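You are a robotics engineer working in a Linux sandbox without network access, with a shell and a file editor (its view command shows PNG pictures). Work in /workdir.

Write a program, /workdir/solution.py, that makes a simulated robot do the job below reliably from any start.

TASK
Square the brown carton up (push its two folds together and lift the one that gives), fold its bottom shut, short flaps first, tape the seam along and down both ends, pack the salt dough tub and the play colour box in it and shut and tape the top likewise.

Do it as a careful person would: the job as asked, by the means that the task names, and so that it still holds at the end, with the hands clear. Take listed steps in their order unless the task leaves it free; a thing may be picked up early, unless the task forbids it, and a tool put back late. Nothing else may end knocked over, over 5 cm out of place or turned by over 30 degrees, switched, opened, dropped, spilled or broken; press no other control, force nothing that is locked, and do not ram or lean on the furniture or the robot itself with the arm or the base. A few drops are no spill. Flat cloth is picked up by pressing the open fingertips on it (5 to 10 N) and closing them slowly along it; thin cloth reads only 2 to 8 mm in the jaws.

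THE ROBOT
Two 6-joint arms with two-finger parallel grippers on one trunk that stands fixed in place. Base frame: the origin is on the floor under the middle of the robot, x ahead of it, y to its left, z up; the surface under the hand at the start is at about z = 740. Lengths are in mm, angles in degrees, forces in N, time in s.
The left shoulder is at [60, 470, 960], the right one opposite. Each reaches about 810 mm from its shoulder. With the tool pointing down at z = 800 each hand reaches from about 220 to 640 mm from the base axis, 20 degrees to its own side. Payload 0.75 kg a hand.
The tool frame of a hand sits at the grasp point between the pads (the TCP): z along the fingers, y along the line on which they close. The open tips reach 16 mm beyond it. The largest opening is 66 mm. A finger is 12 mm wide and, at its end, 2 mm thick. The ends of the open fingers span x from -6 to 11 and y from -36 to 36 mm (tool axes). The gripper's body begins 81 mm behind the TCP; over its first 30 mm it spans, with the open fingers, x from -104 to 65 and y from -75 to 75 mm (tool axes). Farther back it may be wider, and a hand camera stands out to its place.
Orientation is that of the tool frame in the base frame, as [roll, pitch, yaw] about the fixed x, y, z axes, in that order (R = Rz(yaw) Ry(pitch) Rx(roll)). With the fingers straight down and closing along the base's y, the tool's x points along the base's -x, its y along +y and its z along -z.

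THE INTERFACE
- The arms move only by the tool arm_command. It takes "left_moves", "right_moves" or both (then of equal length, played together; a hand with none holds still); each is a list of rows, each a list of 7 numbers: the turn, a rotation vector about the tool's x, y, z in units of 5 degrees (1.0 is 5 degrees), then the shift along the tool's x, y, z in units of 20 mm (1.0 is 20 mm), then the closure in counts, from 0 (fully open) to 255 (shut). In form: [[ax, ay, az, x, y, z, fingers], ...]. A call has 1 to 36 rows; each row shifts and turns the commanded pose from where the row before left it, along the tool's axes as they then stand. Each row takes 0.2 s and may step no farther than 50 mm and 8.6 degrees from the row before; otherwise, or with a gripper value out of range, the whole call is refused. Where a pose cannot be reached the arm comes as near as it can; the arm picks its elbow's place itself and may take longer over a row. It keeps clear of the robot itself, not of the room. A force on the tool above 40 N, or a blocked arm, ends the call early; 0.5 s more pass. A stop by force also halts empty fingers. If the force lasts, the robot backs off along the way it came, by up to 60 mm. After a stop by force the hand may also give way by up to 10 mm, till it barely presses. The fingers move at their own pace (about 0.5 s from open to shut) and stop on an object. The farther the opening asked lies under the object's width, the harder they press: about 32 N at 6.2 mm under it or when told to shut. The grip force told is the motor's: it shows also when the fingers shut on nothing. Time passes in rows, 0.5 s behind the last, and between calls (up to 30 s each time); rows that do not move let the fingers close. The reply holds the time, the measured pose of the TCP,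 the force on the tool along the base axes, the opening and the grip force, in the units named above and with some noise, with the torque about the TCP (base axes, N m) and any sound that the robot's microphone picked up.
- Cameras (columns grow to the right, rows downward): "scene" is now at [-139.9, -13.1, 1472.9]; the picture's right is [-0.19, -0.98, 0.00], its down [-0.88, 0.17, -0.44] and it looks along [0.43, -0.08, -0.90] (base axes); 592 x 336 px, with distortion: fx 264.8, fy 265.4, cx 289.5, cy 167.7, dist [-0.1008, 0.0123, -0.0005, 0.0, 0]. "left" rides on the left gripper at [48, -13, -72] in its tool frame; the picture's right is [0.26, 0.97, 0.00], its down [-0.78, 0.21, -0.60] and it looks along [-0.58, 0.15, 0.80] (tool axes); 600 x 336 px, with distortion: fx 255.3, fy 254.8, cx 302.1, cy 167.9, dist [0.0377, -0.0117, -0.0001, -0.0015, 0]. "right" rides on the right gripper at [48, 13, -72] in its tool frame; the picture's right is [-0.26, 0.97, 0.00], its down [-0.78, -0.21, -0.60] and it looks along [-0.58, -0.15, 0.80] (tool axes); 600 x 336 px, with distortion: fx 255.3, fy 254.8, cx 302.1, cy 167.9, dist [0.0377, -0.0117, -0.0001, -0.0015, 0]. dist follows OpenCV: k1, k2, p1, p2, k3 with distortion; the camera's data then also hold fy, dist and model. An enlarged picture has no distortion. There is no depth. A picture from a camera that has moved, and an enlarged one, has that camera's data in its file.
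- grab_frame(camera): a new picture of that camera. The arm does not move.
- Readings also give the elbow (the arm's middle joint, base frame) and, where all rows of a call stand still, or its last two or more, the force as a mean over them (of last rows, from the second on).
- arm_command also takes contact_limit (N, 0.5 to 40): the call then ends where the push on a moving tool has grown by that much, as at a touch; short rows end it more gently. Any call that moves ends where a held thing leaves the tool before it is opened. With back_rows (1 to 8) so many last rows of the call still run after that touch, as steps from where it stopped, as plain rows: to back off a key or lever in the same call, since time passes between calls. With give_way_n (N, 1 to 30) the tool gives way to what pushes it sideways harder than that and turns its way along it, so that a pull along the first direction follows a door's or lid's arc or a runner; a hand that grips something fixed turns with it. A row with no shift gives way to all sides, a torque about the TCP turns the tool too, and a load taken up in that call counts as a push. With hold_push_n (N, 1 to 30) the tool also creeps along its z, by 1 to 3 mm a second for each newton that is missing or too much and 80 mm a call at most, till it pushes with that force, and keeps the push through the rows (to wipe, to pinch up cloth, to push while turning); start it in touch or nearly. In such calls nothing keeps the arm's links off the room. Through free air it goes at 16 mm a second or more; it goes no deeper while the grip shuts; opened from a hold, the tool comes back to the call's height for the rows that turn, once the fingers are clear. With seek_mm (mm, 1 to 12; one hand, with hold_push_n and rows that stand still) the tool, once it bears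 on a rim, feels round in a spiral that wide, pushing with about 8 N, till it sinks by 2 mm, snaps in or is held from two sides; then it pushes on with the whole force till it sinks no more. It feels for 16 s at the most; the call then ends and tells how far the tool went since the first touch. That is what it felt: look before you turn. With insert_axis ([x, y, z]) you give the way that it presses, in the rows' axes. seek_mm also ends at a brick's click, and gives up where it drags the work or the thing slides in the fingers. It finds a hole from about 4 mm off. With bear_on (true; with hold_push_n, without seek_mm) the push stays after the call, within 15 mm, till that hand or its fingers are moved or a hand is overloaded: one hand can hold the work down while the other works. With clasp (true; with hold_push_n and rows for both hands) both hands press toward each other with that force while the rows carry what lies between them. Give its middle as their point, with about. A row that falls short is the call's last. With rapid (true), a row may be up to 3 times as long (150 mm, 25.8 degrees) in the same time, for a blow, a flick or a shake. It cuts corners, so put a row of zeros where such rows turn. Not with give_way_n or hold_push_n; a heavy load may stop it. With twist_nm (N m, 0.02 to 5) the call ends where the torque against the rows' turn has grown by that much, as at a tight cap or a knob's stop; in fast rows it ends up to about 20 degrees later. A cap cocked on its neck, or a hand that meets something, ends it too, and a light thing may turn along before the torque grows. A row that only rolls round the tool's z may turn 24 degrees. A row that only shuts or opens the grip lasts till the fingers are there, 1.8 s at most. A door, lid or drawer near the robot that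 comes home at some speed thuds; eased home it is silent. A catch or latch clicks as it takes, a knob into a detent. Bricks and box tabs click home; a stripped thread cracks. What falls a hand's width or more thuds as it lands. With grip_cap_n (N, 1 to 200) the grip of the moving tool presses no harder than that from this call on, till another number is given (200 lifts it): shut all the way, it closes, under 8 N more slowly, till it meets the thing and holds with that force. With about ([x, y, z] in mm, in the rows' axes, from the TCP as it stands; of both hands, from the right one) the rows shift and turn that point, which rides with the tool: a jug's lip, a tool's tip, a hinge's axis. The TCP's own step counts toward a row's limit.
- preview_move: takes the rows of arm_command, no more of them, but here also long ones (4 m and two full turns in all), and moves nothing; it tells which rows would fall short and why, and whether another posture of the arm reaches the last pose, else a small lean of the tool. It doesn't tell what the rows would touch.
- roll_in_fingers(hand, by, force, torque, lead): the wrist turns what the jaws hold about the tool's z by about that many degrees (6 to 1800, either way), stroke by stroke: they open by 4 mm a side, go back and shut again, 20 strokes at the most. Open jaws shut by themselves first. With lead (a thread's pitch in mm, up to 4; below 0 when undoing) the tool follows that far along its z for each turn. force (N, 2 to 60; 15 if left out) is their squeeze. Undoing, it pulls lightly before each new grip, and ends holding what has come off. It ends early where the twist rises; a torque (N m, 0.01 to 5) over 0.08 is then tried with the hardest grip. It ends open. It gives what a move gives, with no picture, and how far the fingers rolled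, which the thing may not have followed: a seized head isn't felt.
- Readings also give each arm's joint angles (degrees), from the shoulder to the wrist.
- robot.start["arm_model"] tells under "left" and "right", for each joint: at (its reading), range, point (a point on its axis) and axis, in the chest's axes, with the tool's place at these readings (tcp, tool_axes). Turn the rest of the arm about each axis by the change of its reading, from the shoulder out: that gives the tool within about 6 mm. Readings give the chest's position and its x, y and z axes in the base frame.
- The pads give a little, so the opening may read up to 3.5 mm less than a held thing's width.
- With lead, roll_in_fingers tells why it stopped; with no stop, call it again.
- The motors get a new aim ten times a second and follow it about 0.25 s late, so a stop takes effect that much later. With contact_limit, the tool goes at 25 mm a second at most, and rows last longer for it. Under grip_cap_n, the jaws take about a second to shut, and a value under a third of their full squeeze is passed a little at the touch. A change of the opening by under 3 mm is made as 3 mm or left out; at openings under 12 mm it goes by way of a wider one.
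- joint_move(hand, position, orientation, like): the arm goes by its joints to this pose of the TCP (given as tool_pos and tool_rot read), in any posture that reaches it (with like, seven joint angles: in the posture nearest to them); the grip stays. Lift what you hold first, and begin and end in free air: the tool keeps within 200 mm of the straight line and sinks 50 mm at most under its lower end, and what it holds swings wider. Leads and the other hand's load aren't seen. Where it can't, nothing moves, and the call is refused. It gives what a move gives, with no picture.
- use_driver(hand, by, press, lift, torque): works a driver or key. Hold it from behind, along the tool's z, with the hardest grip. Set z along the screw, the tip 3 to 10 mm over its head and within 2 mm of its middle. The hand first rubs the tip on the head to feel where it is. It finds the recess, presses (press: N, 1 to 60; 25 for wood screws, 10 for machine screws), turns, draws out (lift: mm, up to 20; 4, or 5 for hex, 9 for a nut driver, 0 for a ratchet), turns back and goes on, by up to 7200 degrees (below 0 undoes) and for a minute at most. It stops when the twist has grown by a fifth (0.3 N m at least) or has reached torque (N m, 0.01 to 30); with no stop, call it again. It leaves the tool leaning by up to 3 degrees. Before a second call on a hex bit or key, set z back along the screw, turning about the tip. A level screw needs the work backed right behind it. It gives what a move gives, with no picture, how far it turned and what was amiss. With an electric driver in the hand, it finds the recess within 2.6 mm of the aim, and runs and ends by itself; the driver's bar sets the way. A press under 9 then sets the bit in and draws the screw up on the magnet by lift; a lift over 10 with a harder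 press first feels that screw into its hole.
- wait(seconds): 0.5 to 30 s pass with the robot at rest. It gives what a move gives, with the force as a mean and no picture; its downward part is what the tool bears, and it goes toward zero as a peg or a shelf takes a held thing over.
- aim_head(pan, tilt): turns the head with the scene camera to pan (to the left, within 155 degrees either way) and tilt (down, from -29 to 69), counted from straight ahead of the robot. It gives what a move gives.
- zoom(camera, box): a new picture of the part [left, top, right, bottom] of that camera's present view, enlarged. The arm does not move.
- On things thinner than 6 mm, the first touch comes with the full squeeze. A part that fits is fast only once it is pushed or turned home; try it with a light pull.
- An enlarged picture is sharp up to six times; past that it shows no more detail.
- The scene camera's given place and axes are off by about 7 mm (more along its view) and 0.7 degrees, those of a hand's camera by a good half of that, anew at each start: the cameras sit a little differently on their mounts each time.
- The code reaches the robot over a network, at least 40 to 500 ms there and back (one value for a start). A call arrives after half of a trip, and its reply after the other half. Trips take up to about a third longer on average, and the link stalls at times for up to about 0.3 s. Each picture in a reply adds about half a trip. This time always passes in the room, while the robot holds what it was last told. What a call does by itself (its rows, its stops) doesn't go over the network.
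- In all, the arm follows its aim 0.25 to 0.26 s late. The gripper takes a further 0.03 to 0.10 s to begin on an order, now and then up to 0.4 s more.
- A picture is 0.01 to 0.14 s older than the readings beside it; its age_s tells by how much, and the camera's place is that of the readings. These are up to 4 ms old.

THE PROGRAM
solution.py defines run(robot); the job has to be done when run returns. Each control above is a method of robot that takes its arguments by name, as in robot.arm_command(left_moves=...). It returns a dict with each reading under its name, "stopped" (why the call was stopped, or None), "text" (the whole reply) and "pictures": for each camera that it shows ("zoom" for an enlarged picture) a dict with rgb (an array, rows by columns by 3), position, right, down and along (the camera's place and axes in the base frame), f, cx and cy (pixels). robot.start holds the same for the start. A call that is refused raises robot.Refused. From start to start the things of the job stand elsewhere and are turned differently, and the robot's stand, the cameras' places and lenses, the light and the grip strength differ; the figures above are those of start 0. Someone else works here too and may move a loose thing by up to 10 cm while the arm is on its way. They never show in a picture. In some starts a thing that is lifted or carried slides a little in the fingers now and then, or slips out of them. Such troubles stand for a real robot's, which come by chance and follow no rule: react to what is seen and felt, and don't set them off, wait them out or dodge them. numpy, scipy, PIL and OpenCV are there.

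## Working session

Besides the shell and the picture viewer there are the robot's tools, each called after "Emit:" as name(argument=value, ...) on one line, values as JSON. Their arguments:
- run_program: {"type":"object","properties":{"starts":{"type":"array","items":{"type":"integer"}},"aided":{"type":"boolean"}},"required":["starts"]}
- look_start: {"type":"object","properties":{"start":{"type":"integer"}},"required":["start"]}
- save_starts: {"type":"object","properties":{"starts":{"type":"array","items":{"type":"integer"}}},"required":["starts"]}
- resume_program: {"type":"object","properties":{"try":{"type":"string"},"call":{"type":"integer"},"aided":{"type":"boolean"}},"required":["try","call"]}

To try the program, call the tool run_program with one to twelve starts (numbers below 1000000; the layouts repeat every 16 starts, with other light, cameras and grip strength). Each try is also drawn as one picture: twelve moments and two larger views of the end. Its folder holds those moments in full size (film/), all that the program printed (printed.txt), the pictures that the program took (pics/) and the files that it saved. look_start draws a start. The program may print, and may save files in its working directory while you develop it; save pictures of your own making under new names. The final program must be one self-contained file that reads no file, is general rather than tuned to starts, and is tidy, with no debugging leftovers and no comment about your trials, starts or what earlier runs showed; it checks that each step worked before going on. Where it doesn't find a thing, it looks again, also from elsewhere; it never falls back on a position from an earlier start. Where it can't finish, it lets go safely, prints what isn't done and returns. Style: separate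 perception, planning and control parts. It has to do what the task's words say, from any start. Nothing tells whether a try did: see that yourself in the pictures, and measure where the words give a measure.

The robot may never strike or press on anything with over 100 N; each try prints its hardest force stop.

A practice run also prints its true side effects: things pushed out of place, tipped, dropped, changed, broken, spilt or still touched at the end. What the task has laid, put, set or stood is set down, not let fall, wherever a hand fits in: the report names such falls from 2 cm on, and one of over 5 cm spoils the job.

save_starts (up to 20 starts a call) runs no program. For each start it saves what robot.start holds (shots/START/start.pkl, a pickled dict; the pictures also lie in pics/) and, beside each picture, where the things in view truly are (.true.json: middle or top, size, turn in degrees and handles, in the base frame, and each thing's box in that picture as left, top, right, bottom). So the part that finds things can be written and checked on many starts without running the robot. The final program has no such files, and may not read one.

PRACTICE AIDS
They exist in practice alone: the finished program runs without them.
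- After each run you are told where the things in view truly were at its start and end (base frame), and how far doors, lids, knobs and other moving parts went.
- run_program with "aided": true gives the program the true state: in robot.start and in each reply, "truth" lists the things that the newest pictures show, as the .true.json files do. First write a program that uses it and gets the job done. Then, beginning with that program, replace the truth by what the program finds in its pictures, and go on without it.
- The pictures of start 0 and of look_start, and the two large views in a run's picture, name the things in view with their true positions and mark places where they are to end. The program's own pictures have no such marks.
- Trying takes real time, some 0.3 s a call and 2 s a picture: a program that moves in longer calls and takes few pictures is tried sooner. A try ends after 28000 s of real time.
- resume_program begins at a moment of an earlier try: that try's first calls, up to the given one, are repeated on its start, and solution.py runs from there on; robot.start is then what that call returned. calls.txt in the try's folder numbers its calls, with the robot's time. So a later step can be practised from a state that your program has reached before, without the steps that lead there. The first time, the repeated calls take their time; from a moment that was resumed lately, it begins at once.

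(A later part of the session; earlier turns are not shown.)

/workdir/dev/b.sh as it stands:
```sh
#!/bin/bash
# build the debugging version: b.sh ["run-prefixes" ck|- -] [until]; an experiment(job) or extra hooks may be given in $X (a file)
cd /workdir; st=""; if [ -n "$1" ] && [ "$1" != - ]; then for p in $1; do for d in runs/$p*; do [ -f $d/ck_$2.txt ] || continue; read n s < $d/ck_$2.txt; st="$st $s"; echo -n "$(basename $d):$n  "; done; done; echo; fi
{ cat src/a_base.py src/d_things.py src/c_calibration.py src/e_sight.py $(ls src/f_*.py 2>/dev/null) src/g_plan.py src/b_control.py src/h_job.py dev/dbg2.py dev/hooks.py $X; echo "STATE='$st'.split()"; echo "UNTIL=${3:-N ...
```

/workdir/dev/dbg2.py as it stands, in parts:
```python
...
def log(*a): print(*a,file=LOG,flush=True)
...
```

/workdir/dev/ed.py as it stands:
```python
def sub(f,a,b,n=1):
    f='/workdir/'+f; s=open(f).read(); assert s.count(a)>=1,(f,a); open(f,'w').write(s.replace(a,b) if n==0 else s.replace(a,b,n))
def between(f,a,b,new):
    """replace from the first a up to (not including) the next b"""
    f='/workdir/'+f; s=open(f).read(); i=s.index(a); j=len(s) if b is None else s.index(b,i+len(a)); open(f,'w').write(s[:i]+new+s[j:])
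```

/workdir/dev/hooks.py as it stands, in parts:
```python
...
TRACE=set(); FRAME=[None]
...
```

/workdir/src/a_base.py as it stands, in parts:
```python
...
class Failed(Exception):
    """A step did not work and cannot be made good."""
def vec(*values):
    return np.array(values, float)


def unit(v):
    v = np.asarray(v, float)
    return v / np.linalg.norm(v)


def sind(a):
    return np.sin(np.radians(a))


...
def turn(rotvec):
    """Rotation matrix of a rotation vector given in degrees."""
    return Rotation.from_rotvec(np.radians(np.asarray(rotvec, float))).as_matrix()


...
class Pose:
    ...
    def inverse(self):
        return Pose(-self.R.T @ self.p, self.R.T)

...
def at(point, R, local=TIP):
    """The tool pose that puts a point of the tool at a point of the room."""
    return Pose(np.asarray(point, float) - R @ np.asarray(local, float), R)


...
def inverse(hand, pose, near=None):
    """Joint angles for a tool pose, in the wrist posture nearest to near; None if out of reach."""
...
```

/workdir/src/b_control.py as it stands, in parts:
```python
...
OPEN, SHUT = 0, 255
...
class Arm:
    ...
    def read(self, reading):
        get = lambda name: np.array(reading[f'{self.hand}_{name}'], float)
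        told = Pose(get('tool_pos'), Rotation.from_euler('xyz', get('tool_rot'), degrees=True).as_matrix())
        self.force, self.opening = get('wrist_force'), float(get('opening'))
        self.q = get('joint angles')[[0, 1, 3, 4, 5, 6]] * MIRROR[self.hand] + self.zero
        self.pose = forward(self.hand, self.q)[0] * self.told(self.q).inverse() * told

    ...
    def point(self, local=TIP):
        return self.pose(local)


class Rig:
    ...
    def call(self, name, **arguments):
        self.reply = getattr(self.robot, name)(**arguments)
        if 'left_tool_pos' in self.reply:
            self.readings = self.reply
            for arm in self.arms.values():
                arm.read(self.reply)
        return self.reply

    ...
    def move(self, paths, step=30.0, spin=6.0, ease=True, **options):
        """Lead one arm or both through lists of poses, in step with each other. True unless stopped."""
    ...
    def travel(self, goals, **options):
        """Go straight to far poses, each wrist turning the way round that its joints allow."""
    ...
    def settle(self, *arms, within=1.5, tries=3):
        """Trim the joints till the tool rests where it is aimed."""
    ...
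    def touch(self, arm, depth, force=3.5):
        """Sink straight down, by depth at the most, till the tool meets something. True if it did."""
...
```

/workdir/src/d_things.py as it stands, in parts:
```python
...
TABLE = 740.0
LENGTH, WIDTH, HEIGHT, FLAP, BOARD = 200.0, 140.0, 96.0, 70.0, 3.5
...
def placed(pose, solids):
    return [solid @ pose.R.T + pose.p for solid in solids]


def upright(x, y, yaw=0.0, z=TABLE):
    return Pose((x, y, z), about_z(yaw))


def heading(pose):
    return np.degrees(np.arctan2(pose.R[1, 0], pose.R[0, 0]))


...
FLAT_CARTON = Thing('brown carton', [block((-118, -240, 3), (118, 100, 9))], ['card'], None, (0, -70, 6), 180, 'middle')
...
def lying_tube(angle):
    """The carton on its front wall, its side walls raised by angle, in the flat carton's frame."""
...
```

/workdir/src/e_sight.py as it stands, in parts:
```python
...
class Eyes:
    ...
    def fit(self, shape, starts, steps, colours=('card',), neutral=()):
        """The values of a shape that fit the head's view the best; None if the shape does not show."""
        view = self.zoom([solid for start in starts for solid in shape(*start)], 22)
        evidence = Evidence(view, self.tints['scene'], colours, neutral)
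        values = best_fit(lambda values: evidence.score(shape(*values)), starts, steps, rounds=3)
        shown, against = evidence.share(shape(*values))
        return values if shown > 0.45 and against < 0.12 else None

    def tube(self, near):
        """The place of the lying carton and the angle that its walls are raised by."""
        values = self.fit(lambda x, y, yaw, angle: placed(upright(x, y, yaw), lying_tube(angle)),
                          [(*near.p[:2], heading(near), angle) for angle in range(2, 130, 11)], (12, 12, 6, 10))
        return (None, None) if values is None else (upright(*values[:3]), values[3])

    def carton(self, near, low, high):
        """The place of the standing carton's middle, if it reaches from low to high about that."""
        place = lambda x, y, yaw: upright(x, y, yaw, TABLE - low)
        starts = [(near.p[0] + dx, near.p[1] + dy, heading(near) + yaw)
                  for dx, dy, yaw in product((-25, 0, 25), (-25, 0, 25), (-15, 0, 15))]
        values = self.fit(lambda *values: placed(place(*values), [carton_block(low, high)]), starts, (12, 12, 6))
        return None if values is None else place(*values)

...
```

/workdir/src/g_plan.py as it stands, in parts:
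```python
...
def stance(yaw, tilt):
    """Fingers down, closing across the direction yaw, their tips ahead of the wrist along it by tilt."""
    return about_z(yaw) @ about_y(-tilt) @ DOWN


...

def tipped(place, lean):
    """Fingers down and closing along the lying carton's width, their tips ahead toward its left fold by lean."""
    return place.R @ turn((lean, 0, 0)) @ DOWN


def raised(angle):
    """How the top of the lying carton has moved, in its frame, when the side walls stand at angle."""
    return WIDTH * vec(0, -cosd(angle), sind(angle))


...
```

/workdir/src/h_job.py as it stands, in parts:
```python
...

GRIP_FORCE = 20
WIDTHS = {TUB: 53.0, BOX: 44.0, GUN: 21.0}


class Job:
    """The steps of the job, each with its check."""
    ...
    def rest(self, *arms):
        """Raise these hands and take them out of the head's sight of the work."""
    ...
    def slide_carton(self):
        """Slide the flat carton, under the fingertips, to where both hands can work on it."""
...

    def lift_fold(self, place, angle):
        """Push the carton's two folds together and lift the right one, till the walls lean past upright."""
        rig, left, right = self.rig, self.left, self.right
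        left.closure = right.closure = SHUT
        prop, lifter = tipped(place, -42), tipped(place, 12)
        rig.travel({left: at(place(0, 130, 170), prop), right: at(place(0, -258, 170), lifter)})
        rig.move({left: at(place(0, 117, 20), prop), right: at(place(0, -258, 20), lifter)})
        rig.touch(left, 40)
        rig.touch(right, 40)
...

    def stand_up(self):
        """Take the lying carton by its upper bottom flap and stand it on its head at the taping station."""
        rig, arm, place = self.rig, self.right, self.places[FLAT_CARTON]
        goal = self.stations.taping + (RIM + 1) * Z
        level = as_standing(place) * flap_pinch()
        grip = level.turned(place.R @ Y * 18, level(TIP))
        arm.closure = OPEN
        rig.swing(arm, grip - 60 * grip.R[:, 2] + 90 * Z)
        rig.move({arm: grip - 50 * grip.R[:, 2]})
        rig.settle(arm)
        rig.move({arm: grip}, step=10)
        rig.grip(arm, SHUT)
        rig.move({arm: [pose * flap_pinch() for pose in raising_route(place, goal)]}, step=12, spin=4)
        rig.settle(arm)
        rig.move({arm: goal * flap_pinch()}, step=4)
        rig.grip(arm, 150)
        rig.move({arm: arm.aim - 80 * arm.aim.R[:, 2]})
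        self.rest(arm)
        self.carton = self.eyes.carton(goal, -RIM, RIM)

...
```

```bash
cd /workdir/src && cat e_sight.py; cat ../dev/dbg2.py ../dev/hooks.py
```

```text
# ======================================================================== perception: colours and outlines

PALETTE = {'table': (0, 0), 'grey': (0.13, -0.08), 'card': (0.36, -0.47), 'roll': (0.56, -0.92),
           'yellow': (0.22, -0.98), 'red': (1.2, -0.25), 'purple': (0.52, 0.57), 'blue': (-0.63, 0.55)}
ZONES = {'left': block((220, -100, TABLE), (700, 480, TABLE)), 'middle': block((180, -440, TABLE), (740, 220, TABLE)),
         'right': block((220, -760, TABLE), (720, -180, TABLE))}


def tint(rgb):
    """Red and blue against green, and brightness, all as logarithms."""
    light = np.log(np.asarray(rgb, np.float32) + 4)
    return np.stack([light[..., 0] - light[..., 1], light[..., 2] - light[..., 1], light.max(-1)], -1)


def tints(view, table):
    """The tint of each pixel against that of the table."""
    return tint(cv2.GaussianBlur(view.rgb.astype(np.float32), (0, 0), 0.9)) - table


def table_tint(views):
    """The tint of the table top, which is the bluest of what fills much of it."""
    grid = np.stack(np.meshgrid(np.arange(290, 500, 6), np.arange(-450, 450, 6), TABLE), -1).reshape(-1, 3)
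    samples = []
    for view in views:
        pixels = view.project(grid).round().astype(int)
        pixels = pixels[(pixels >= 0).all(1) & (pixels < view.size).all(1)]
        samples.append(tint(cv2.blur(view.rgb, (3, 3))[pixels[:, 1], pixels[:, 0]]))
    samples = np.vstack(samples)
    samples = samples[samples[:, 2] > np.percentile(samples[:, 2], 90) - 0.45]
    blueness = samples[:, 1] - samples[:, 0]
    return np.median(samples[blueness > np.percentile(blueness, 85) - 0.1], axis=0)


class Evidence:
    """For each pixel of a view, how far it speaks for (1) or against (-1) a thing of some colours being there."""

    def __init__(self, view, table, colours, neutral=()):
        seen = tints(view, table)
        distance = {name: np.hypot(seen[..., 0] - u, seen[..., 1] - v) for name, (u, v) in PALETTE.items()}
        nearest = lambda names: np.min([distance[name] for name in names], axis=0)
        own, other = nearest(colours), nearest([name for name in PALETTE if name not in colours])
        self.view, self.weights = view, np.clip(2 * (other - own) / (other + own), -1, 1)
        self.weights[(seen[..., 2] < -0.55) & (nearest(('grey', 'table')) < np.minimum(own, 0.25))] = 0
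        if neutral:
            self.weights[nearest(neutral) <= np.minimum(own, other)] = 0

    def outline(self, solids):
        """The weights round the solids' outline, and a mask of the outline within them."""
        corners = [self.view.project(solid) for solid in solids]
        low = np.clip(np.floor(np.vstack(corners).min(0)), 0, self.view.size - 1).astype(int)
        high = np.clip(np.ceil(np.vstack(corners).max(0)), 0, self.view.size - 1).astype(int) + 1
        window = self.weights[low[1]:high[1], low[0]:high[0]]
        mask = np.zeros(window.shape, np.uint8)
        for points in corners:
            hull = cv2.convexHull(np.clip((points - low) * 16, -1e5, 1e5).round().astype(np.int32))
            cv2.fillConvexPoly(mask, hull, 1, cv2.LINE_8, 4)
        return window, mask.view(bool)

    def score(self, solids):
        window, mask = self.outline(solids)
        return float(window[mask].sum())

    def share(self, solids):
        """The shares of the solids' outline that speak for and against them."""
        window, mask = self.outline(solids)
        inside = window[mask] if mask.any() else np.zeros(1)
        return float((inside > 0.2).mean()), float((inside < -0.2).mean())

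    def fill_print(self, size, near=None):
        """Take no notice of specks of other colours, up to this size in mm."""
        point = self.view.at_height(self.view.size / 2, TABLE)[0] if near is None else near
        distance = (point - self.view.pose.p) @ self.view.pose.R[:, 2]
        width = 2 * int(size * self.view.focal[0] / np.clip(distance, 90, 1000) / 2) + 3
        self.weights = cv2.morphologyEx(self.weights, cv2.MORPH_CLOSE,
                                        cv2.getStructuringElement(cv2.MORPH_ELLIPSE, (width, width)))

    def ignore(self, solids):
        window, mask = self.outline(solids)
        window[mask] = 0

    def blobs(self, z, least_area):
        """Where the patches of the colour lie, if they are at height z and as large as that (in mm2)."""
        count, _, stats, centres = cv2.connectedComponentsWithStats((self.weights > 0.3).astype(np.uint8))
        places = self.view.at_height(centres[1:], z) if count > 1 else np.zeros((0, 3))
        areas = stats[1:, cv2.CC_STAT_AREA] * (np.linalg.norm(places - self.view.pose.p, axis=1) / self.view.focal[0]) ** 2
        return places[areas > least_area]


def best_fit(score, starts, steps, rounds=2):
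    """The values near the best of the starts that score the highest."""
    values, steps = np.array(max(starts, key=score), float), np.asarray(steps, float)
    for size in 0.4 ** np.arange(rounds):
        simplex = np.vstack([np.zeros(len(steps)), np.eye(len(steps))]) * size
        values = values + steps * minimize(
            lambda change: -score(values + steps * change), simplex[0], method='Nelder-Mead',
            options=dict(initial_simplex=simplex - size / 3, xatol=0.02, fatol=1e9, adaptive=len(steps) > 3)).x
    return values


def locate(thing, view, table, near=None):
    """The likeliest place of a thing on the table in one view, and whether it truly shows there."""
    evidence = Evidence(view, table, thing.colours)
    if thing.printed:
        evidence.fill_print(22, near and near(0, 0, BOX_SIZE[2]))
    count = 3 if thing.symmetry else 2
    marks = lambda values: placed(upright(*values), thing.marks)
    if near is None:
        starts = [(*(place - about_z(yaw) @ thing.anchor)[:2], yaw)[:count]
                  for place in evidence.blobs(TABLE + thing.anchor[2], 800) if 150 < place[0] < 750
                  for yaw in (np.arange(-0.5, 0.5, 1 / 24) * thing.symmetry if thing.symmetry else [0])]
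    else:
        starts = [(*near.p[:2], heading(near))[:count]]
    if not starts:
        return None, False
    values = best_fit(lambda values: evidence.score(marks(values)), starts, [12, 12, 8][:count], rounds=3)
    shown, against = evidence.share(marks(values))
    return upright(*values), shown > 0.45 and against < 0.22


class TableMap:
    """Where things other than the job's own stand on the table, where its near edge is and where the leaflets begin."""

    CELL, CORNER, SHAPE = 4.0, vec(100, -760), (175, 350)

    def __init__(self, views, table, own_solids):
        grid = np.moveaxis(np.indices(self.SHAPE), 0, -1) * self.CELL + self.CORNER
        taken = np.ones(self.SHAPE, np.uint8)
        for view in views:
            seen = tints(view, table)
            own = np.zeros(seen.shape[:2], np.uint8)
            for solid in own_solids:
                cv2.fillConvexPoly(own, cv2.convexHull(view.project(solid).round().astype(np.int32)), 1)
            bare = (np.hypot(seen[..., 0], seen[..., 1]) < 0.075) & (seen[..., 2] > -0.85)
            bare |= cv2.dilate(own, np.ones((13, 13), np.uint8)) > 0
            pixels = view.project(np.dstack([grid, np.full(self.SHAPE, TABLE)])).round().astype(int)
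            shown = (pixels >= 0).all(-1) & (pixels < view.size).all(-1)
            taken[shown] = ~bare[pixels[shown, 1], pixels[shown, 0]]
        taken = cv2.morphologyEx(taken, cv2.MORPH_OPEN, np.ones((3, 3), np.uint8))
        x, y = grid[:, 0, 0], grid[0, :, 1]
        self.edge = float(np.percentile(x[np.argmin(taken[:, abs(y) < 300], axis=0)], 70))
        taken[x < self.edge + 16] = 0
        boards = cv2.morphologyEx(cv2.morphologyEx(taken, cv2.MORPH_CLOSE, np.ones((5, 5), np.uint8)), cv2.MORPH_OPEN,
                                  np.ones((20, 40), np.uint8)) * (x[:, None] > 440)
        self.taken, self.back_line = taken, np.where(boards.any(0), x[np.argmax(boards, axis=0)], x[-1])

    def cells(self, points):
        index = np.round((np.asarray(points)[..., :2] - self.CORNER) / self.CELL).astype(int)
        return np.clip(index, 0, np.array(self.SHAPE) - 1)


# ======================================================================== perception: looking

class Eyes:
    """Takes pictures and finds the job's things in them."""

    def __init__(self, rig):
        self.rig, self.calibration, self.tints, self.overview = rig, Calibration(), {}, None

    def shot(self, camera, box=None):
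        """The camera's name, its picture as the robot tells it, and the told joint angles of its arm."""
        if box is None:
            picture = self.rig.call('grab_frame', camera=camera)['pictures'][camera]
        else:
            picture = self.rig.call('zoom', camera=camera, box=[int(v) for v in box])['pictures']['zoom']
        arm = self.rig.arms.get(camera)
        return camera, View(picture), arm and arm.measured_joints() - arm.zero

    def corrected(self, shot):
        camera, view, q = shot
        view = copy(view)
        view.pose = self.calibration.camera(camera, view.pose, q)
        return view

    def calibrate(self, shots):
        """Learn the joints' zeros, the cameras' places and the colour of the light. False if too little was seen."""
        sightings = self.calibration.fit(shots)
        for camera in ('scene', *HANDS):
            chosen = [i for i, shot in enumerate(shots) if shot[0] == camera]
            if sightings[chosen].sum() < 100:
                return False
            self.tints[camera] = table_tint([self.corrected(shots[i]) for i in chosen])
        self.overview = self.view('scene')
        return True

    def view(self, camera):
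        return self.corrected(self.shot(camera))

    def zoom(self, solids, margin=12):
        """An enlarged view from the head that takes in these solids."""
        pixels, size = self.overview.project(np.vstack(solids)), self.overview.size
        scale = np.clip(((np.ptp(pixels, axis=0) + 2 * margin) / size).max(), 1 / 6, 1)
        low = np.clip((pixels.min(0) + pixels.max(0) - size * scale) / 2, 0, size * (1 - scale))
        return self.corrected(self.shot('scene', [*low, *(low + size * scale)]))

    def find(self, thing, camera='scene', near=None):
        """Where a thing stands on the table; None if this camera does not show it."""
        table = self.tints[camera]
        if camera != 'scene':
            place, shows = locate(thing, self.view(camera), table, near)
            return place if shows else None
        for zone in [None] * (near is not None) + sorted(ZONES, key=lambda name: name != thing.zone):
            place = locate(thing, self.zoom([ZONES[zone]], 0), table)[0] if zone else near
            if place is not None:
                place, shows = locate(thing, self.zoom(placed(place, thing.body)), table, place)
                if shows:
                    return place
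        return None

    def fit(self, shape, starts, steps, colours=('card',), neutral=()):
        """The values of a shape that fit the head's view the best; None if the shape does not show."""
        view = self.zoom([solid for start in starts for solid in shape(*start)], 22)
        evidence = Evidence(view, self.tints['scene'], colours, neutral)
        values = best_fit(lambda values: evidence.score(shape(*values)), starts, steps, rounds=3)
        shown, against = evidence.share(shape(*values))
        return values if shown > 0.45 and against < 0.12 else None

    def tube(self, near):
        """The place of the lying carton and the angle that its walls are raised by."""
        values = self.fit(lambda x, y, yaw, angle: placed(upright(x, y, yaw), lying_tube(angle)),
                          [(*near.p[:2], heading(near), angle) for angle in range(2, 130, 11)], (12, 12, 6, 10))
        return (None, None) if values is None else (upright(*values[:3]), values[3])

    def carton(self, near, low, high):
        """The place of the standing carton's middle, if it reaches from low to high about that."""
        place = lambda x, y, yaw: upright(x, y, yaw, TABLE - low)
        starts = [(near.p[0] + dx, near.p[1] + dy, heading(near) + yaw)
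                  for dx, dy, yaw in product((-25, 0, 25), (-25, 0, 25), (-15, 0, 15))]
        values = self.fit(lambda *values: placed(place(*values), [carton_block(low, high)]), starts, (12, 12, 6))
        return None if values is None else place(*values)

    def table_map(self, places):
        own = [solid for thing, place in places.items() for solid in placed(place, thing.body)]
        views = [self.view('scene')] + [self.zoom([ZONES[zone]], 0) for zone in ('middle', 'left')]
        return TableMap(views, self.tints['scene'], own)


# ---- debugging layer (development only)
import pickle as _pk, base64 as _b64, zlib as _zl, time as _time, traceback as _tb, sys as _sys
np.set_printoptions(precision=1,suppress=True,linewidth=200)
LOG=open('log.txt','w'); TRUTH={}; D=dict(calls=0,clock=0,n=0,job=None)
def log(*a): print(*a,file=LOG,flush=True)
_call=Rig.call
def _logged(self,name,**kw):
    D['calls']+=1
    r=_call(self,name,**kw); D['clock']=r.get('clock',D['clock'])
    for t in r.get('truth') or []: TRUTH[t['name']]=t
    tch=r.get('stopped') and "row's line" in r['stopped'] and any(_sys._getframe(k).f_code.co_name=='touch' for k in range(2,7))
    notes=[l[:130] for l in r['text'].split('\n') if l and not l.startswith(('left_','right_','clock','chest','head','right joints','left joints','stops so far')) and name not in('zoom','grab_frame') and not tch]
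    if notes: log('   !',D['calls'],_where(),*notes)
    return r
Rig.call=_logged
def _where():
    f=_sys._getframe(1)
    while f and not(isinstance(f.f_locals.get('self'),Job) and not f.f_code.co_name.startswith(('_','<'))): f=f.f_back
    return f and f'{f.f_code.co_name}:{f.f_lineno}'
def show(arm,tag='',F=None,t=TIP):
    F=F or Pose()
    log(f"{D['calls']} {tag} {arm.hand[0]}",F.inverse()(arm.point(t)),'err',F.R.T@(arm.point(t)-arm.aim(t)),'F',F.R.T@arm.force,'op',arm.opening)
def carton(tag=''):
    c=TRUTH.get('brown carton')
    log('   T',tag,c and (c['centre'],c['yaw'],c['tilt']),' '.join(''.join(w[0] for w in n.split()[2:])+'=%.0f'%t['now'] for n,t in sorted(TRUTH.items()) if 'now' in t and 'carton' in n and abs(t['now'])>.6 and 'back wall' not in n and 'right wall' not in n))
def draw(v,solids,img=None,col=(0,255,0)):
    img=v.rgb[:,:,::-1].copy() if img is None else img
    for s in solids: cv2.polylines(img,[cv2.convexHull((np.clip(v.project(s),-3e3,3e3)*16).round().astype(np.int32))],True,col,1,cv2.LINE_AA,4)
    return img
def keep(name,img):
    cv2.imwrite(f"{D['calls']:04d}_{name}.png",img)
def peek(name,P,r=170):
    """a debugging picture round a point"""
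    v=D['job'].eyes.zoom([block(np.array(P)-r*.7,np.array(P)+r*.7)],0); keep(name,v.rgb[:,:,::-1]); carton(name); return v
def wrap_fn(name,after):
    f=globals()[name]
    def g(*a,**k):
        r=f(*a,**k); after(r,*a,**k); return r
    globals()[name]=g
def _located(r,thing,view,table,near=None):
    if r[0] is None: return log('   locate',thing.name,'none')
    if near is None and view.pose.p[2]>1400: return
    t=TRUTH.get('red tape gun' if thing is GUN else thing.name); e=''
    if t: e=vec(*(r[0].p[:2]-t['centre'][:2]),wrap(heading(r[0])-t['yaw']-90*(thing is FLAT_CARTON),thing.symmetry or 1e-3))
    log(f"   {D['calls']} see {thing.name.split()[-1]} {'S' if view.pose.p[2]>1400 else 'H'}",vec(*r[0].p[:2],heading(r[0])),'' if r[1] else 'NO','err',e)
    keep(thing.name.split()[-1],draw(view,placed(r[0],thing.marks)))
wrap_fn('locate',_located)
def _pack(o,memo):
    if isinstance(o,Thing): return ('@thing',[k for k,v in globals().items() if v is o][0])
    if type(o).__name__ in globals() and type(o) is globals()[type(o).__name__] and hasattr(o,'__dict__') and type(o).__module__==Job.__module__:
        if id(o) in memo: return ('@ref',id(o))
        memo.add(id(o)); return ('@obj',type(o).__name__,id(o),{k:_pack(v,memo) for k,v in o.__dict__.items() if k not in('robot','reply','readings')})
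    if isinstance(o,dict): return ('@dict',[(_pack(k,memo),_pack(v,memo)) for k,v in o.items()])
    if isinstance(o,(list,tuple)): return ('@seq',isinstance(o,list),[_pack(v,memo) for v in o])
    return ('@raw',o)
def _unpack(p,memo):
    if p[0]=='@thing': return globals()[p[1]]
    if p[0]=='@ref': return memo[p[1]]
    if p[0]=='@obj':
        o=memo[p[2]]=object.__new__(globals()[p[1]])
        for k,v in p[3].items(): setattr(o,k,_unpack(v,memo))
        return o
    if p[0]=='@dict': return {_unpack(k,memo):_unpack(v,memo) for k,v in p[1]}
    if p[0]=='@seq': r=[_unpack(v,memo) for v in p[2]]; return r if p[1] else tuple(r)
    return p[1]
def checkpoint(name,index):
    D['job'].rig.call('wait',seconds=.5); D['job'].stamp=D['clock']
    open(f'ck_{name}.txt','w').write(f"{D['calls']} "+_b64.b64encode(_zl.compress(_pk.dumps((_pack(D['job'],set()),index,D['calls'],TRUTH)))).decode())
    log(f"== ck {name} call {D['calls']} t={D['clock']:.0f}")
def run(robot):
    index=0
    if STATE:
        S=[_pk.loads(_zl.decompress(_b64.b64decode(s))) for s in STATE]
        p,index,D['calls'],T=min(S,key=lambda s:abs(s[0][3].get('stamp',(0,0))[1]-robot.start.get('clock',0))); TRUTH.update(T)
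        job=_unpack(p,{}); job.rig.robot=robot; job.rig.reply=job.rig.readings=robot.start
    else: job=Job(robot)
    D['job']=job
    for t in robot.start.get('truth') or []: TRUTH[t['name']]=t
    try:
        if 'experiment' in globals(): experiment(job)
        else:
            for i,(name,step) in list(enumerate(job.steps()))[index:UNTIL]:
                step(); checkpoint(str(i+1),i+1)
        log('DONE',D['clock'])
    except Exception as e:
        log('CRASH',repr(e)[:300],[(f.name,f.lineno) for f in _tb.extract_tb(e.__traceback__) if f.filename.endswith('solution.py')][1:])
        try: keep('crash',job.eyes.view('scene').rgb[:,:,::-1]); carton('crash')
        except Exception: pass

_fit=Eyes.fit
def _fit2(self,shape,starts,steps,*a,**k):
    z=self.zoom; got=[]
    self.zoom=lambda *aa:(got.append(z(*aa)),got[-1])[1]
    try: r=_fit(self,shape,starts,steps,*a,**k)
    finally: del self.zoom
    name=_sys._getframe(1).f_code.co_name
    keep(name,draw(got[0],[] if r is None else shape(*r))); log(f"   {D['calls']} fit {name}",r,truebox()); carton()
    return r
Eyes.fit=_fit2
def truebox():
    if 'brown carton' not in TRUTH: return ''
    t=TRUTH['brown carton']
    if t['tilt']<45: return 'true',vec(*t['centre'][:2],wrap(t['yaw']+90,180))
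    B=true_box(); return 'true',vec(*B.p,heading(B))
def true_box():
    T=lambda n:np.array(TRUTH['brown carton '+n]['centre'] if n else TRUTH['brown carton']['centre'])
    yaw=TRUTH['brown carton']['yaw']; a=vec(cosd(yaw),sind(yaw),0); a*=np.sign(a[1])
    b=np.cross(Z,a); f=T('')
    ins=np.array([t['centre'] for n,t in TRUTH.items() if n.endswith(' wall')]).mean(0); side=np.sign((ins-f)@b)
    return Pose(f+side*b*71.75,np.column_stack([a,b,Z]))
TRACE=set(); FRAME=[None]
_play=Rig.play
def _play2(self,moments,**k):
    r=_play(self,moments,**k); w=_where()
    if w and w.split(':')[0] in TRACE:
        F=FRAME[0] or Pose(); s=f"{D['calls']} :{w.split(':')[1]}"
        for a in moments[0]: s+=f" {a.hand[0].upper()}{F.inverse()(a.point()).round().astype(int)} e{(F.R.T@(a.point()-a.aim(TIP))).round().astype(int)} F{(F.R.T@a.force).round().astype(int)}"
        if 'truth' in self.reply: s+=' '+brief()
        log(' '.join(s.split()).replace('[ ','['))
    return r
Rig.play=_play2
def brief():
    b=truebox(); return (str(b[1].round().astype(int)) if b else '')+' '+' '.join(''.join(w[0] for w in n.split()[2:])+'=%.0f'%t['now'] for n,t in sorted(TRUTH.items()) if 'now' in t and 'carton' in n and abs(t['now'])>2.5 and 'back wall' not in n and 'right wall' not in n)+(' tilt%d'%TRUTH['brown carton']['tilt'] if TRUTH['brown carton']['tilt'] not in(0,90) else '')
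```

```bash
cd /workdir && awk '/^def experiment/{f=1} /^STATE=/{f=0} f' runs/085_start0/solution.py; cat runs/085_start0/log.txt | cut -c1-170 | tail -40
```

```text
def experiment(job):
    rig,left,right=job.rig,job.left,job.right
    OUT=vec(0,-33,16)
    V=[(42,0,0,-5,0),(42,0,1,12,7),(42,0,1,12,5.5),(42,0,1,12,9),(42,2,1,12,0),(42,2,0,-5,0),(42,2,1,12,7),(42,0,0,-15,0),(55,0,0,-5,0),(55,0,1,12,7),(25,0,0,-5,0),(25,0,1,12,7),(10,0,1,12,7),(0,0,1,12,7)]
    for (lt,lh,ro,rt,rh) in V:
        F=25
        t=TRUTH['brown carton']
        if abs(t['centre'][1]+57)>25 or abs(t['yaw']+90)>6: job.rest(left,right); job.slide_carton(); t=TRUTH['brown carton']
        place=upright(t['centre'][0]-7,t['centre'][1]-1,t['yaw']+90)
        left.closure=SHUT; right.closure=OPEN if ro else SHUT; K=OUT if ro else TIP
        prop,lifter=tipped(place,-lt),tipped(place,rt)
        rig.travel({left: at(place(0,125,60),prop), right: at(place(0,-255,60),lifter,K)}); rig.swing(left,left.aim); rig.swing(right,right.aim)
        rig.move({left: at(place(0,115,22),prop), right: at(place(0,-255,20),lifter,K)})
        rig.touch(left,40); rig.touch(right,40)
        zl,zr=left.point()[2]-TABLE,right.point(K)[2]-TABLE
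        left.push=-4*Z*(lh==0); right.push=-3*Z*(rh==0)
        s=f'{(lt,lh,ro,rt,rh)}'
        rig.move({left: [at(place(0,115,zl+lh),prop),at(place(0,106,zl+lh),prop)], right:[at(place(0,-255,zr+rh),lifter,K),at(place(0,-248,zr+rh),lifter,K)]},step=8)
        rig.settle(*[a for a,h in((left,lh),(right,rh)) if h],within=.7)
        rig.move({left: at(place(0,100,zl+lh),prop), right:at(place(0,-241,zr+rh),lifter,K)},step=8)
        for k in range(4):
            left.push=left.push+place.R@vec(0,-F/4,0); right.push=right.push+place.R@vec(0,F/4,0)
            rig.move({left:[left.aim]*2,right:[right.aim]*2})
        s+=f' / {left.point()[2]-TABLE-zl:.1f} {right.point(K)[2]-TABLE-zr:.1f} y {place.inverse()(left.point())[1]:.0f} {place.inverse()(right.point(K))[1]:.0f} F {left.force[1]:.0f} {right.force[1]:.0f}:'
        base=right.aim
        for h in (0,6,12,18,26):
            right.push=place.R@vec(0,F,F*h/340)
            rig.move({right:base+h*Z+place.R@Y*h*h/680,left:left.aim},step=6)
            lw=TRUTH['brown carton left wall']['now']; s+=f" {right.point(K)[2]-TABLE-zr:.0f}/{TRUTH['brown carton']['tilt']}/{lw:.0f}"
            if lw>5: break
        for k in (.6,.3,0):
            left.push=left.push*k; right.push=right.push*k; rig.move({right:right.aim,left:left.aim})
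        rig.move({right:[right.aim-place.R@Y*12,base-place.R@Y*16+8*Z],left:left.aim+place.R@vec(0,12,5)},step=10)
        rig.move({left:left.aim+50*Z,right:right.aim+50*Z}); log(s,'  ',brief())
(42, 0, 0, -5, 0) / 0.3 0.5 y 105 -241 F 24 -25: 2/0/2 8/1/2 17/3/2 24/4/2 32/5/2    [408 -43   1] 
(42, 0, 1, 12, 7) / 0.1 8.0 y 102 -238 F 22 -21: 8/0/2 13/0/4 23/0/8    [408 -43   2] 
(42, 0, 1, 12, 5.5) / 0.3 7.7 y 102 -238 F 27 -21: 8/0/2 13/0/4 22/0/8    [402 -31   3] 
   180 see carton S [394.8 -32.2   3.9]  err [-7.2 -1.2  0.9]
   192 see carton S [407.3 -59.2  -1.7]  err [-6.7 -1.2  0.3]
(42, 0, 1, 12, 9) / 3.2 16.2 y 59 -203 F 5 -3: 16/0/2 25/0/2 31/0/2 39/0/2 45/0/2    [403 -97   4] 
   222 see carton S [395.6 -99.5   5.1]  err [-7.4 -2.5  1.1]
   235 see carton S [404.3 -59.1  -0.9]  err [-6.7 -1.1  1.1]
(42, 2, 1, 12, 0) / 2.8 1.9 y 99 -239 F 23 -24: 2/0/2 8/1/2 15/2/2 24/4/2 32/5/2    [411 -54  -1] 
(42, 2, 0, -5, 0) / 5.4 1.8 y 101 -244 F 29 -25: 2/0/2 8/1/2 17/2/2 24/4/2 32/5/2    [414 -52  -1] 
(42, 2, 1, 12, 7) / 2.7 6.0 y 97 -241 F 24 -22: 6/0/2 13/0/5 20/0/7    [415 -53   0] 
(42, 0, 0, -15, 0) / 0.5 3.1 y 105 -242 F 28 -25: 3/1/2 11/1/2 19/3/2 26/4/2 35/5/2    [414 -40   1] 
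(55, 0, 0, -5, 0) / 6.0 4.5 y 63 -193 F 4 -3: 5/0/2 17/0/2 23/0/2 29/0/2 38/0/2    [415  15  -2] 
   357 see carton S [409.2  14.2  -1.9]  err [-5.8 -0.8  0.1]
   371 see carton S [406.5 -58.8   0.1]  err [-7.5 -1.8  1.1]
(55, 0, 1, 12, 7) / 3.9 10.4 y 62 -203 F 3 -2: 10/0/2 19/0/2 26/0/2 31/0/2 41/0/2    [414 -18  -3] 
   401 see carton S [407.8 -19.6  -2.6]  err [-6.2 -1.6  0.4]
   414 see carton S [406.5 -58.4  -0.4]  err [-6.5 -1.4  0.6]
(25, 0, 0, -5, 0) / 0.0 2.0 y 105 -241 F 28 -26: 2/0/3 9/0/5    [415 -39   0]  tilt10
(25, 0, 1, 12, 7) / 0.3 8.2 y 100 -238 F 25 -24: 8/0/2 15/0/5 22/0/8    [418 -26   1]  tilt10
   ! 455 rest:1058 heard: thud
   459 see carton S [411.8 -19.3   2.5]  err [-7.2 -2.3  0.5]
   472 see carton S [406.3 -58.8  -1.1]  err [-6.7 -1.8  0.9]
(10, 0, 1, 12, 7) / 0.0 8.0 y 104 -236 F 27 -18: 8/0/2 15/0/5 22/0/8    [415 -56  -1] 
(0, 0, 1, 12, 7) / 0.0 9.0 y 106 -236 F 12 -19: 9/0/2 15/1/2 23/2/2 30/4/2 38/5/2    [415 -55  -1] 
DONE 798.0
```

```bash
cd /workdir && python3 - <<'E'
exec(open('/workdir/dev/ed.py').read())
between('src/h_job.py','    def lift_fold(','    def stand_up(','''    def lift_fold(self, place, angle, height):
        """Push the carton's two folds together and lift the right one. Gives the carton's place once its walls stand."""
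        rig, left, right = self.rig, self.left, self.right
        left.closure, right.closure = SHUT, OPEN
        prop = lambda y, z: at(place(0, y, z), tipped(place, -36))
        lifter = lambda point, angle: at(place(point), tipped(place, 12, np.interp(angle, (30, 80), (0, 25))), OUTER)
        rig.travel({left: prop(125, 170), right: lifter((0, -255, 170), 0)})
        rig.move({left: prop(115, 22), right: lifter((0, -255, 20), 0)})
        rig.touch(left, 40)
        rig.touch(right, 40)
        floor = {left: left.point()[2] - TABLE, right: right.point(OUTER)[2] - TABLE}
        below_fold = lambda angle: np.interp(angle, (2, 15, 45), (8.4 - height, 8.4 - height, 7))
        fold = lambda angle: vec(0, -LENGTH / 2 - 1 - 2.5 * sind(angle), floor[right] + BOARD - below_fold(angle)) + raised(angle)
        left.push = -4 * Z
        rig.move({left: [prop(115, floor[left]), prop(106, floor[left])],
                  right: [lifter((0, -255, fold(angle)[2]), angle), lifter(fold(angle) - 7 * Y, angle)]}, step=8)
        rig.settle(right, within=0.7)
        rig.move({left: prop(LENGTH / 2, floor[left]), right: lifter(fold(angle), angle)}, step=8)

        def squeeze(angle, share=1.0):
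            way = unit(LENGTH * Y - raised(angle)) * share * np.interp(angle, (10, 20, 30, 45, 60), (25, 18, 11, 5, 2.5))
            left.push, right.push = place.R @ vec(0, -way[1], -4), place.R @ (way * (1, 1, -1))

        span = lambda: np.linalg.norm(left.point() - right.point(OUTER))
        slack = lambda angle: span() - np.linalg.norm(fold(angle) - vec(0, LENGTH / 2 + BOARD * sind(angle), 0))
        for share in (0.25, 0.5, 0.75, 1):
            squeeze(angle, share)
            rig.move({left: [left.aim] * 2, right: [right.aim] * 2})
            if slack(angle) < -8:
                break
        first, path = slack(angle), [angle]
        place = place + place.R @ Y * (place.inverse()(left.point())[1] - LENGTH / 2 - 2)
        for step in (5, 8, 12, 20, 30, 45, 60, 75, 86, 95):
            if not -8 < slack(path[-1]) < first + 6:
                break
            if step > angle:
                path.append(step)
                squeeze(step)
                rig.move({left: prop(LENGTH / 2 + 2, floor[left]), right: lifter(fold(step), step)}, step=8)
                log(step, round(slack(step), 1), round(first, 1))
        else:
            return place
        for step in path[-2::-1]:
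            rig.move({right: lifter(fold(step), step)}, step=8)
        for share in (0.6, 0.3, 0):
            squeeze(path[-1], share)
            rig.move({left: left.aim, right: right.aim})
        rig.move({left: left.aim + place.R @ vec(0, 25, 3), right: right.aim - place.R @ Y * 15}, step=10)
        return None

    def overbend(self, place, angle, furthest):
        """Lean the walls far past upright by a fingertip on top, so that they spring back to square."""
        rig, left, right = self.rig, self.left, self.right
        top = lambda angle, rise, lean=-3: at(place(vec(0, -38, 2 * BOARD + rise) + raised(angle)), tipped(place, lean, 25), INNER)
        if not left.push.any():
            right.closure = OPEN
            rig.travel({right: top(angle, 60)})
            rig.move({right: top(angle, 12)})
        right.push = place.R @ vec(0, 2, -4)
        rig.move({right: top(angle, -2, 6 if left.push.any() else -3)}, step=4, spin=2)
        rise = right.point(INNER)[2] - top(angle, 0)(INNER)[2]
        right.push = place.R @ vec(0, 2, -8)
        rig.move({right: [top(angle, rise, 6 if left.push.any() else -3)] * 2})
        if left.push.any():
            left.push = np.zeros(3)
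            rig.move({left: [left.aim + place.R @ vec(0, 25, 8), left.aim + place.R @ vec(0, 110, 190)]})
        for step in np.linspace(angle, furthest, 6)[1:]:
            right.push = place.R @ vec(0, np.interp(step, (90, 120), (2.5, 0)), -np.interp(step, (100, 140), (8, 4)))
            rig.move({right: top(step, rise)}, step=8, spin=3)
        rig.call('wait', seconds=6)
        right.push = np.zeros(3)
        rig.move({right: [top(step, rise + 0.15 * (furthest - step)) for step in np.linspace(furthest, 100, 4)[1:]]
                  + [top(90, 35)]}, step=10)

    def square_up(self):
        furthest = 141
        for height in (6, 5, 7, 4, 6, 7.5, 3, 6):
            place, angle = self.eyes.tube(self.places[FLAT_CARTON])
            if place is None or angle < 9:
                self.slide_carton()
                place, angle = self.places[FLAT_CARTON], 2
            self.places[FLAT_CARTON] = place
            if abs(angle - 90) < 6:
                return
            if angle < 76:
                place, angle = self.lift_fold(place, angle, height), 95
            else:
                furthest += 0.8 * (90 - angle)
            if place is not None:
                self.overbend(place, angle, furthest)
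            self.rest(self.left, self.right)
        raise Failed('the carton does not stay square')

''')
sub('src/h_job.py',"GRIP_FORCE = 20\n","GRIP_FORCE = 20\nOUTER, INNER = vec(0, -33, 16), vec(8, 33, 16)\n")
between('src/g_plan.py','def tipped(','def raised(','''def tipped(place, lean, pitch=0.0):
    """Fingers down and closing along the lying carton's width, their tips ahead toward its left fold and its far end."""
    return place.R @ turn((lean, 0, 0)) @ stance(0, pitch)


''')
between('src/e_sight.py','    def tube(','    def carton(','''    def tube(self, near):
        """The place of the lying carton and the angle that its walls are raised by."""
        shape = lambda x, y, yaw, angle: placed(upright(x, y, yaw), lying_tube(np.clip(angle, 0, 135)))
        starts = [(near.p[0], near.p[1] + dy, heading(near), angle) for dy in range(-60, 61, 20) for angle in range(2, 120, 11)]
        values = self.fit(shape, starts, (12, 12, 6, 10))
        return (None, None) if values is None else (upright(*values[:3]), np.clip(values[3], 0, 135))

''')
E
grep -n "def raised" -A4 src/g_plan.py
cat > /tmp/x.py <<'E'
TRACE|={'lift_fold','overbend'}
_lf=Job.lift_fold
def _lf2(self,place,*a):
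    FRAME[0]=place; return _lf(self,place,*a)
Job.lift_fold=_lf2
E
X=/tmp/x.py dev/b.sh 075_start0 4 5
```

```text
176:def raised(angle):
177-    """How the top of the lying carton has moved, in its frame, when the side walls stand at angle."""
178-    return WIDTH * vec(0, -cosd(angle), sind(angle))
179-
180-
075_start0:107  
```

Emit:
resume_program(try="075_start0", call=107, aided=true)

```text
start 0: the program ran to its end; ended at 586 s after 257 calls; force stops 0; side effects: none; picture: runs/086_start0/film.png
truly, at the start (base frame, mm): brown carton middle [472.0, -96.0, 742.0], turned -92.0 degrees; salt dough tub middle [300.0, 72.0, 771.0], turned 142.0 degrees; brown carton inside top [430.0, -95.0, 813.0], turned -92.0 degrees; play colour box middle [466.0, 128.0, 765.0], turned -179.0 degrees; brown carton back bottom flap middle [384.0, -233.0, 751.0], turned to 0.0 degrees (shut 90.0, open 0.0); brown carton front bottom flap middle [388.0, -93.0, 742.0], turned to 0.0 degrees (shut 90.0, open 0.0); brown carton left bottom flap middle [393.0, -63.0, 748.0], turned to 0.0 degrees (shut 90.0, open 0.0); brown carton back wall middle [468.0, -236.0, 751.0], turned to 178.0 degrees (shut 90.0, open 0.0); brown carton left wall middle [473.0, -66.0, 748.0], turned to 2.0 degrees (shut 90.0, open 0.0); noodle die middle [328.0, 350.0, 747.0], turned 90.0 degrees; pin cap middle [423.0, 350.0, 749.0], turned 90.0 degrees; brown carton back top flap middle [551.0, -238.0, 751.0], turned to 0.0 degrees (shut 90.0, open 0.0); brown carton left top flap middle [552.0, -68.0, 748.0], turned to 0.0 degrees (shut 90.0, open 0.0); brown carton front top flap middle [555.0, -98.0, 742.0], turned to 0.0 degrees (shut 90.0, open 0.0); press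 piston middle [528.0, 345.0, 777.0], turned 90.0 degrees; red tape gun middle [436.0, -430.0, 769.0], turned 5.0 degrees
truly, at the end (base frame, mm): brown carton middle [408.0, 101.0, 742.0], turned -92.0 degrees; salt dough tub middle [349.0, 260.0, 771.0], turned 171.0 degrees; brown carton inside top [366.0, 103.0, 813.0], turned -92.0 degrees; play colour box middle [474.0, 251.0, 765.0], turned 131.0 degrees; brown carton back wall middle [405.0, 1.0, 843.0], turned to 135.7 degrees (shut 90.0, open 0.0); brown carton back top flap middle [489.0, -2.0, 843.0], turned to 0.0 degrees (shut 90.0, open 0.0); brown carton back bottom flap middle [321.0, 4.0, 843.0], turned to 0.0 degrees (shut 90.0, open 0.0); brown carton left wall middle [410.0, 152.0, 794.0], turned to 44.3 degrees (shut 90.0, open 0.0); brown carton right bottom flap middle [323.0, -47.0, 791.0], turned to 0.1 degrees (shut 90.0, open 0.0); brown carton left top flap middle [490.0, 150.0, 794.0], turned to 0.2 degrees (shut 90.0, open 0.0); brown carton left bottom flap middle [330.0, 155.0, 794.0], turned to 0.0 degrees (shut 90.0, open 0.0); brown carton front top flap middle [492.0, 98.0, 743.0], turned to 1.2 degrees (shut 90.0, open 0.0); brown carton front bottom flap middle [325.0, 104.0, 742.0], turned to 0.6 degrees (shut 90.0, open 0.0); pin cap middle [423.0, 350.0, 749.0], turned 90.0 degrees; noodle die middle [328.0, 350.0, 747.0], turned 90.0 degrees; press piston middle [528.0, 345.0, 777.0], turned 90.0 degrees
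truly, parts that move: brown carton back bottom flap turns from 90 (shut) to 0 (open) degrees: 0 at the start, 0 to 0 on the way, 0 at the end; brown carton front bottom flap turns from 90 (shut) to 0 (open) degrees: 0 at the start, 0 to 0.7 on the way, 0.6 at the end; brown carton left bottom flap turns from 90 (shut) to 0 (open) degrees: 0 at the start, 0 to 0 on the way, 0 at the end; brown carton back wall turns from 90 (shut) to 0 (open) degrees: 178 at the start, 82.6 to 178 on the way, 135.7 at the end; brown carton left wall turns from 90 (shut) to 0 (open) degrees: 2 at the start, 2 to 97.4 on the way, 44.3 at the end; brown carton back top flap turns from 90 (shut) to 0 (open) degrees: 0 at the start, 0 to 0 on the way, 0 at the end; brown carton left top flap turns from 90 (shut) to 0 (open) degrees: 0 at the start, 0 to 0.2 on the way, 0.2 at the end; brown carton front top flap turns from 90 (shut) to 0 (open) degrees: 0 at the start, 0 to 3.6 on the way, 1.2 at the end
```

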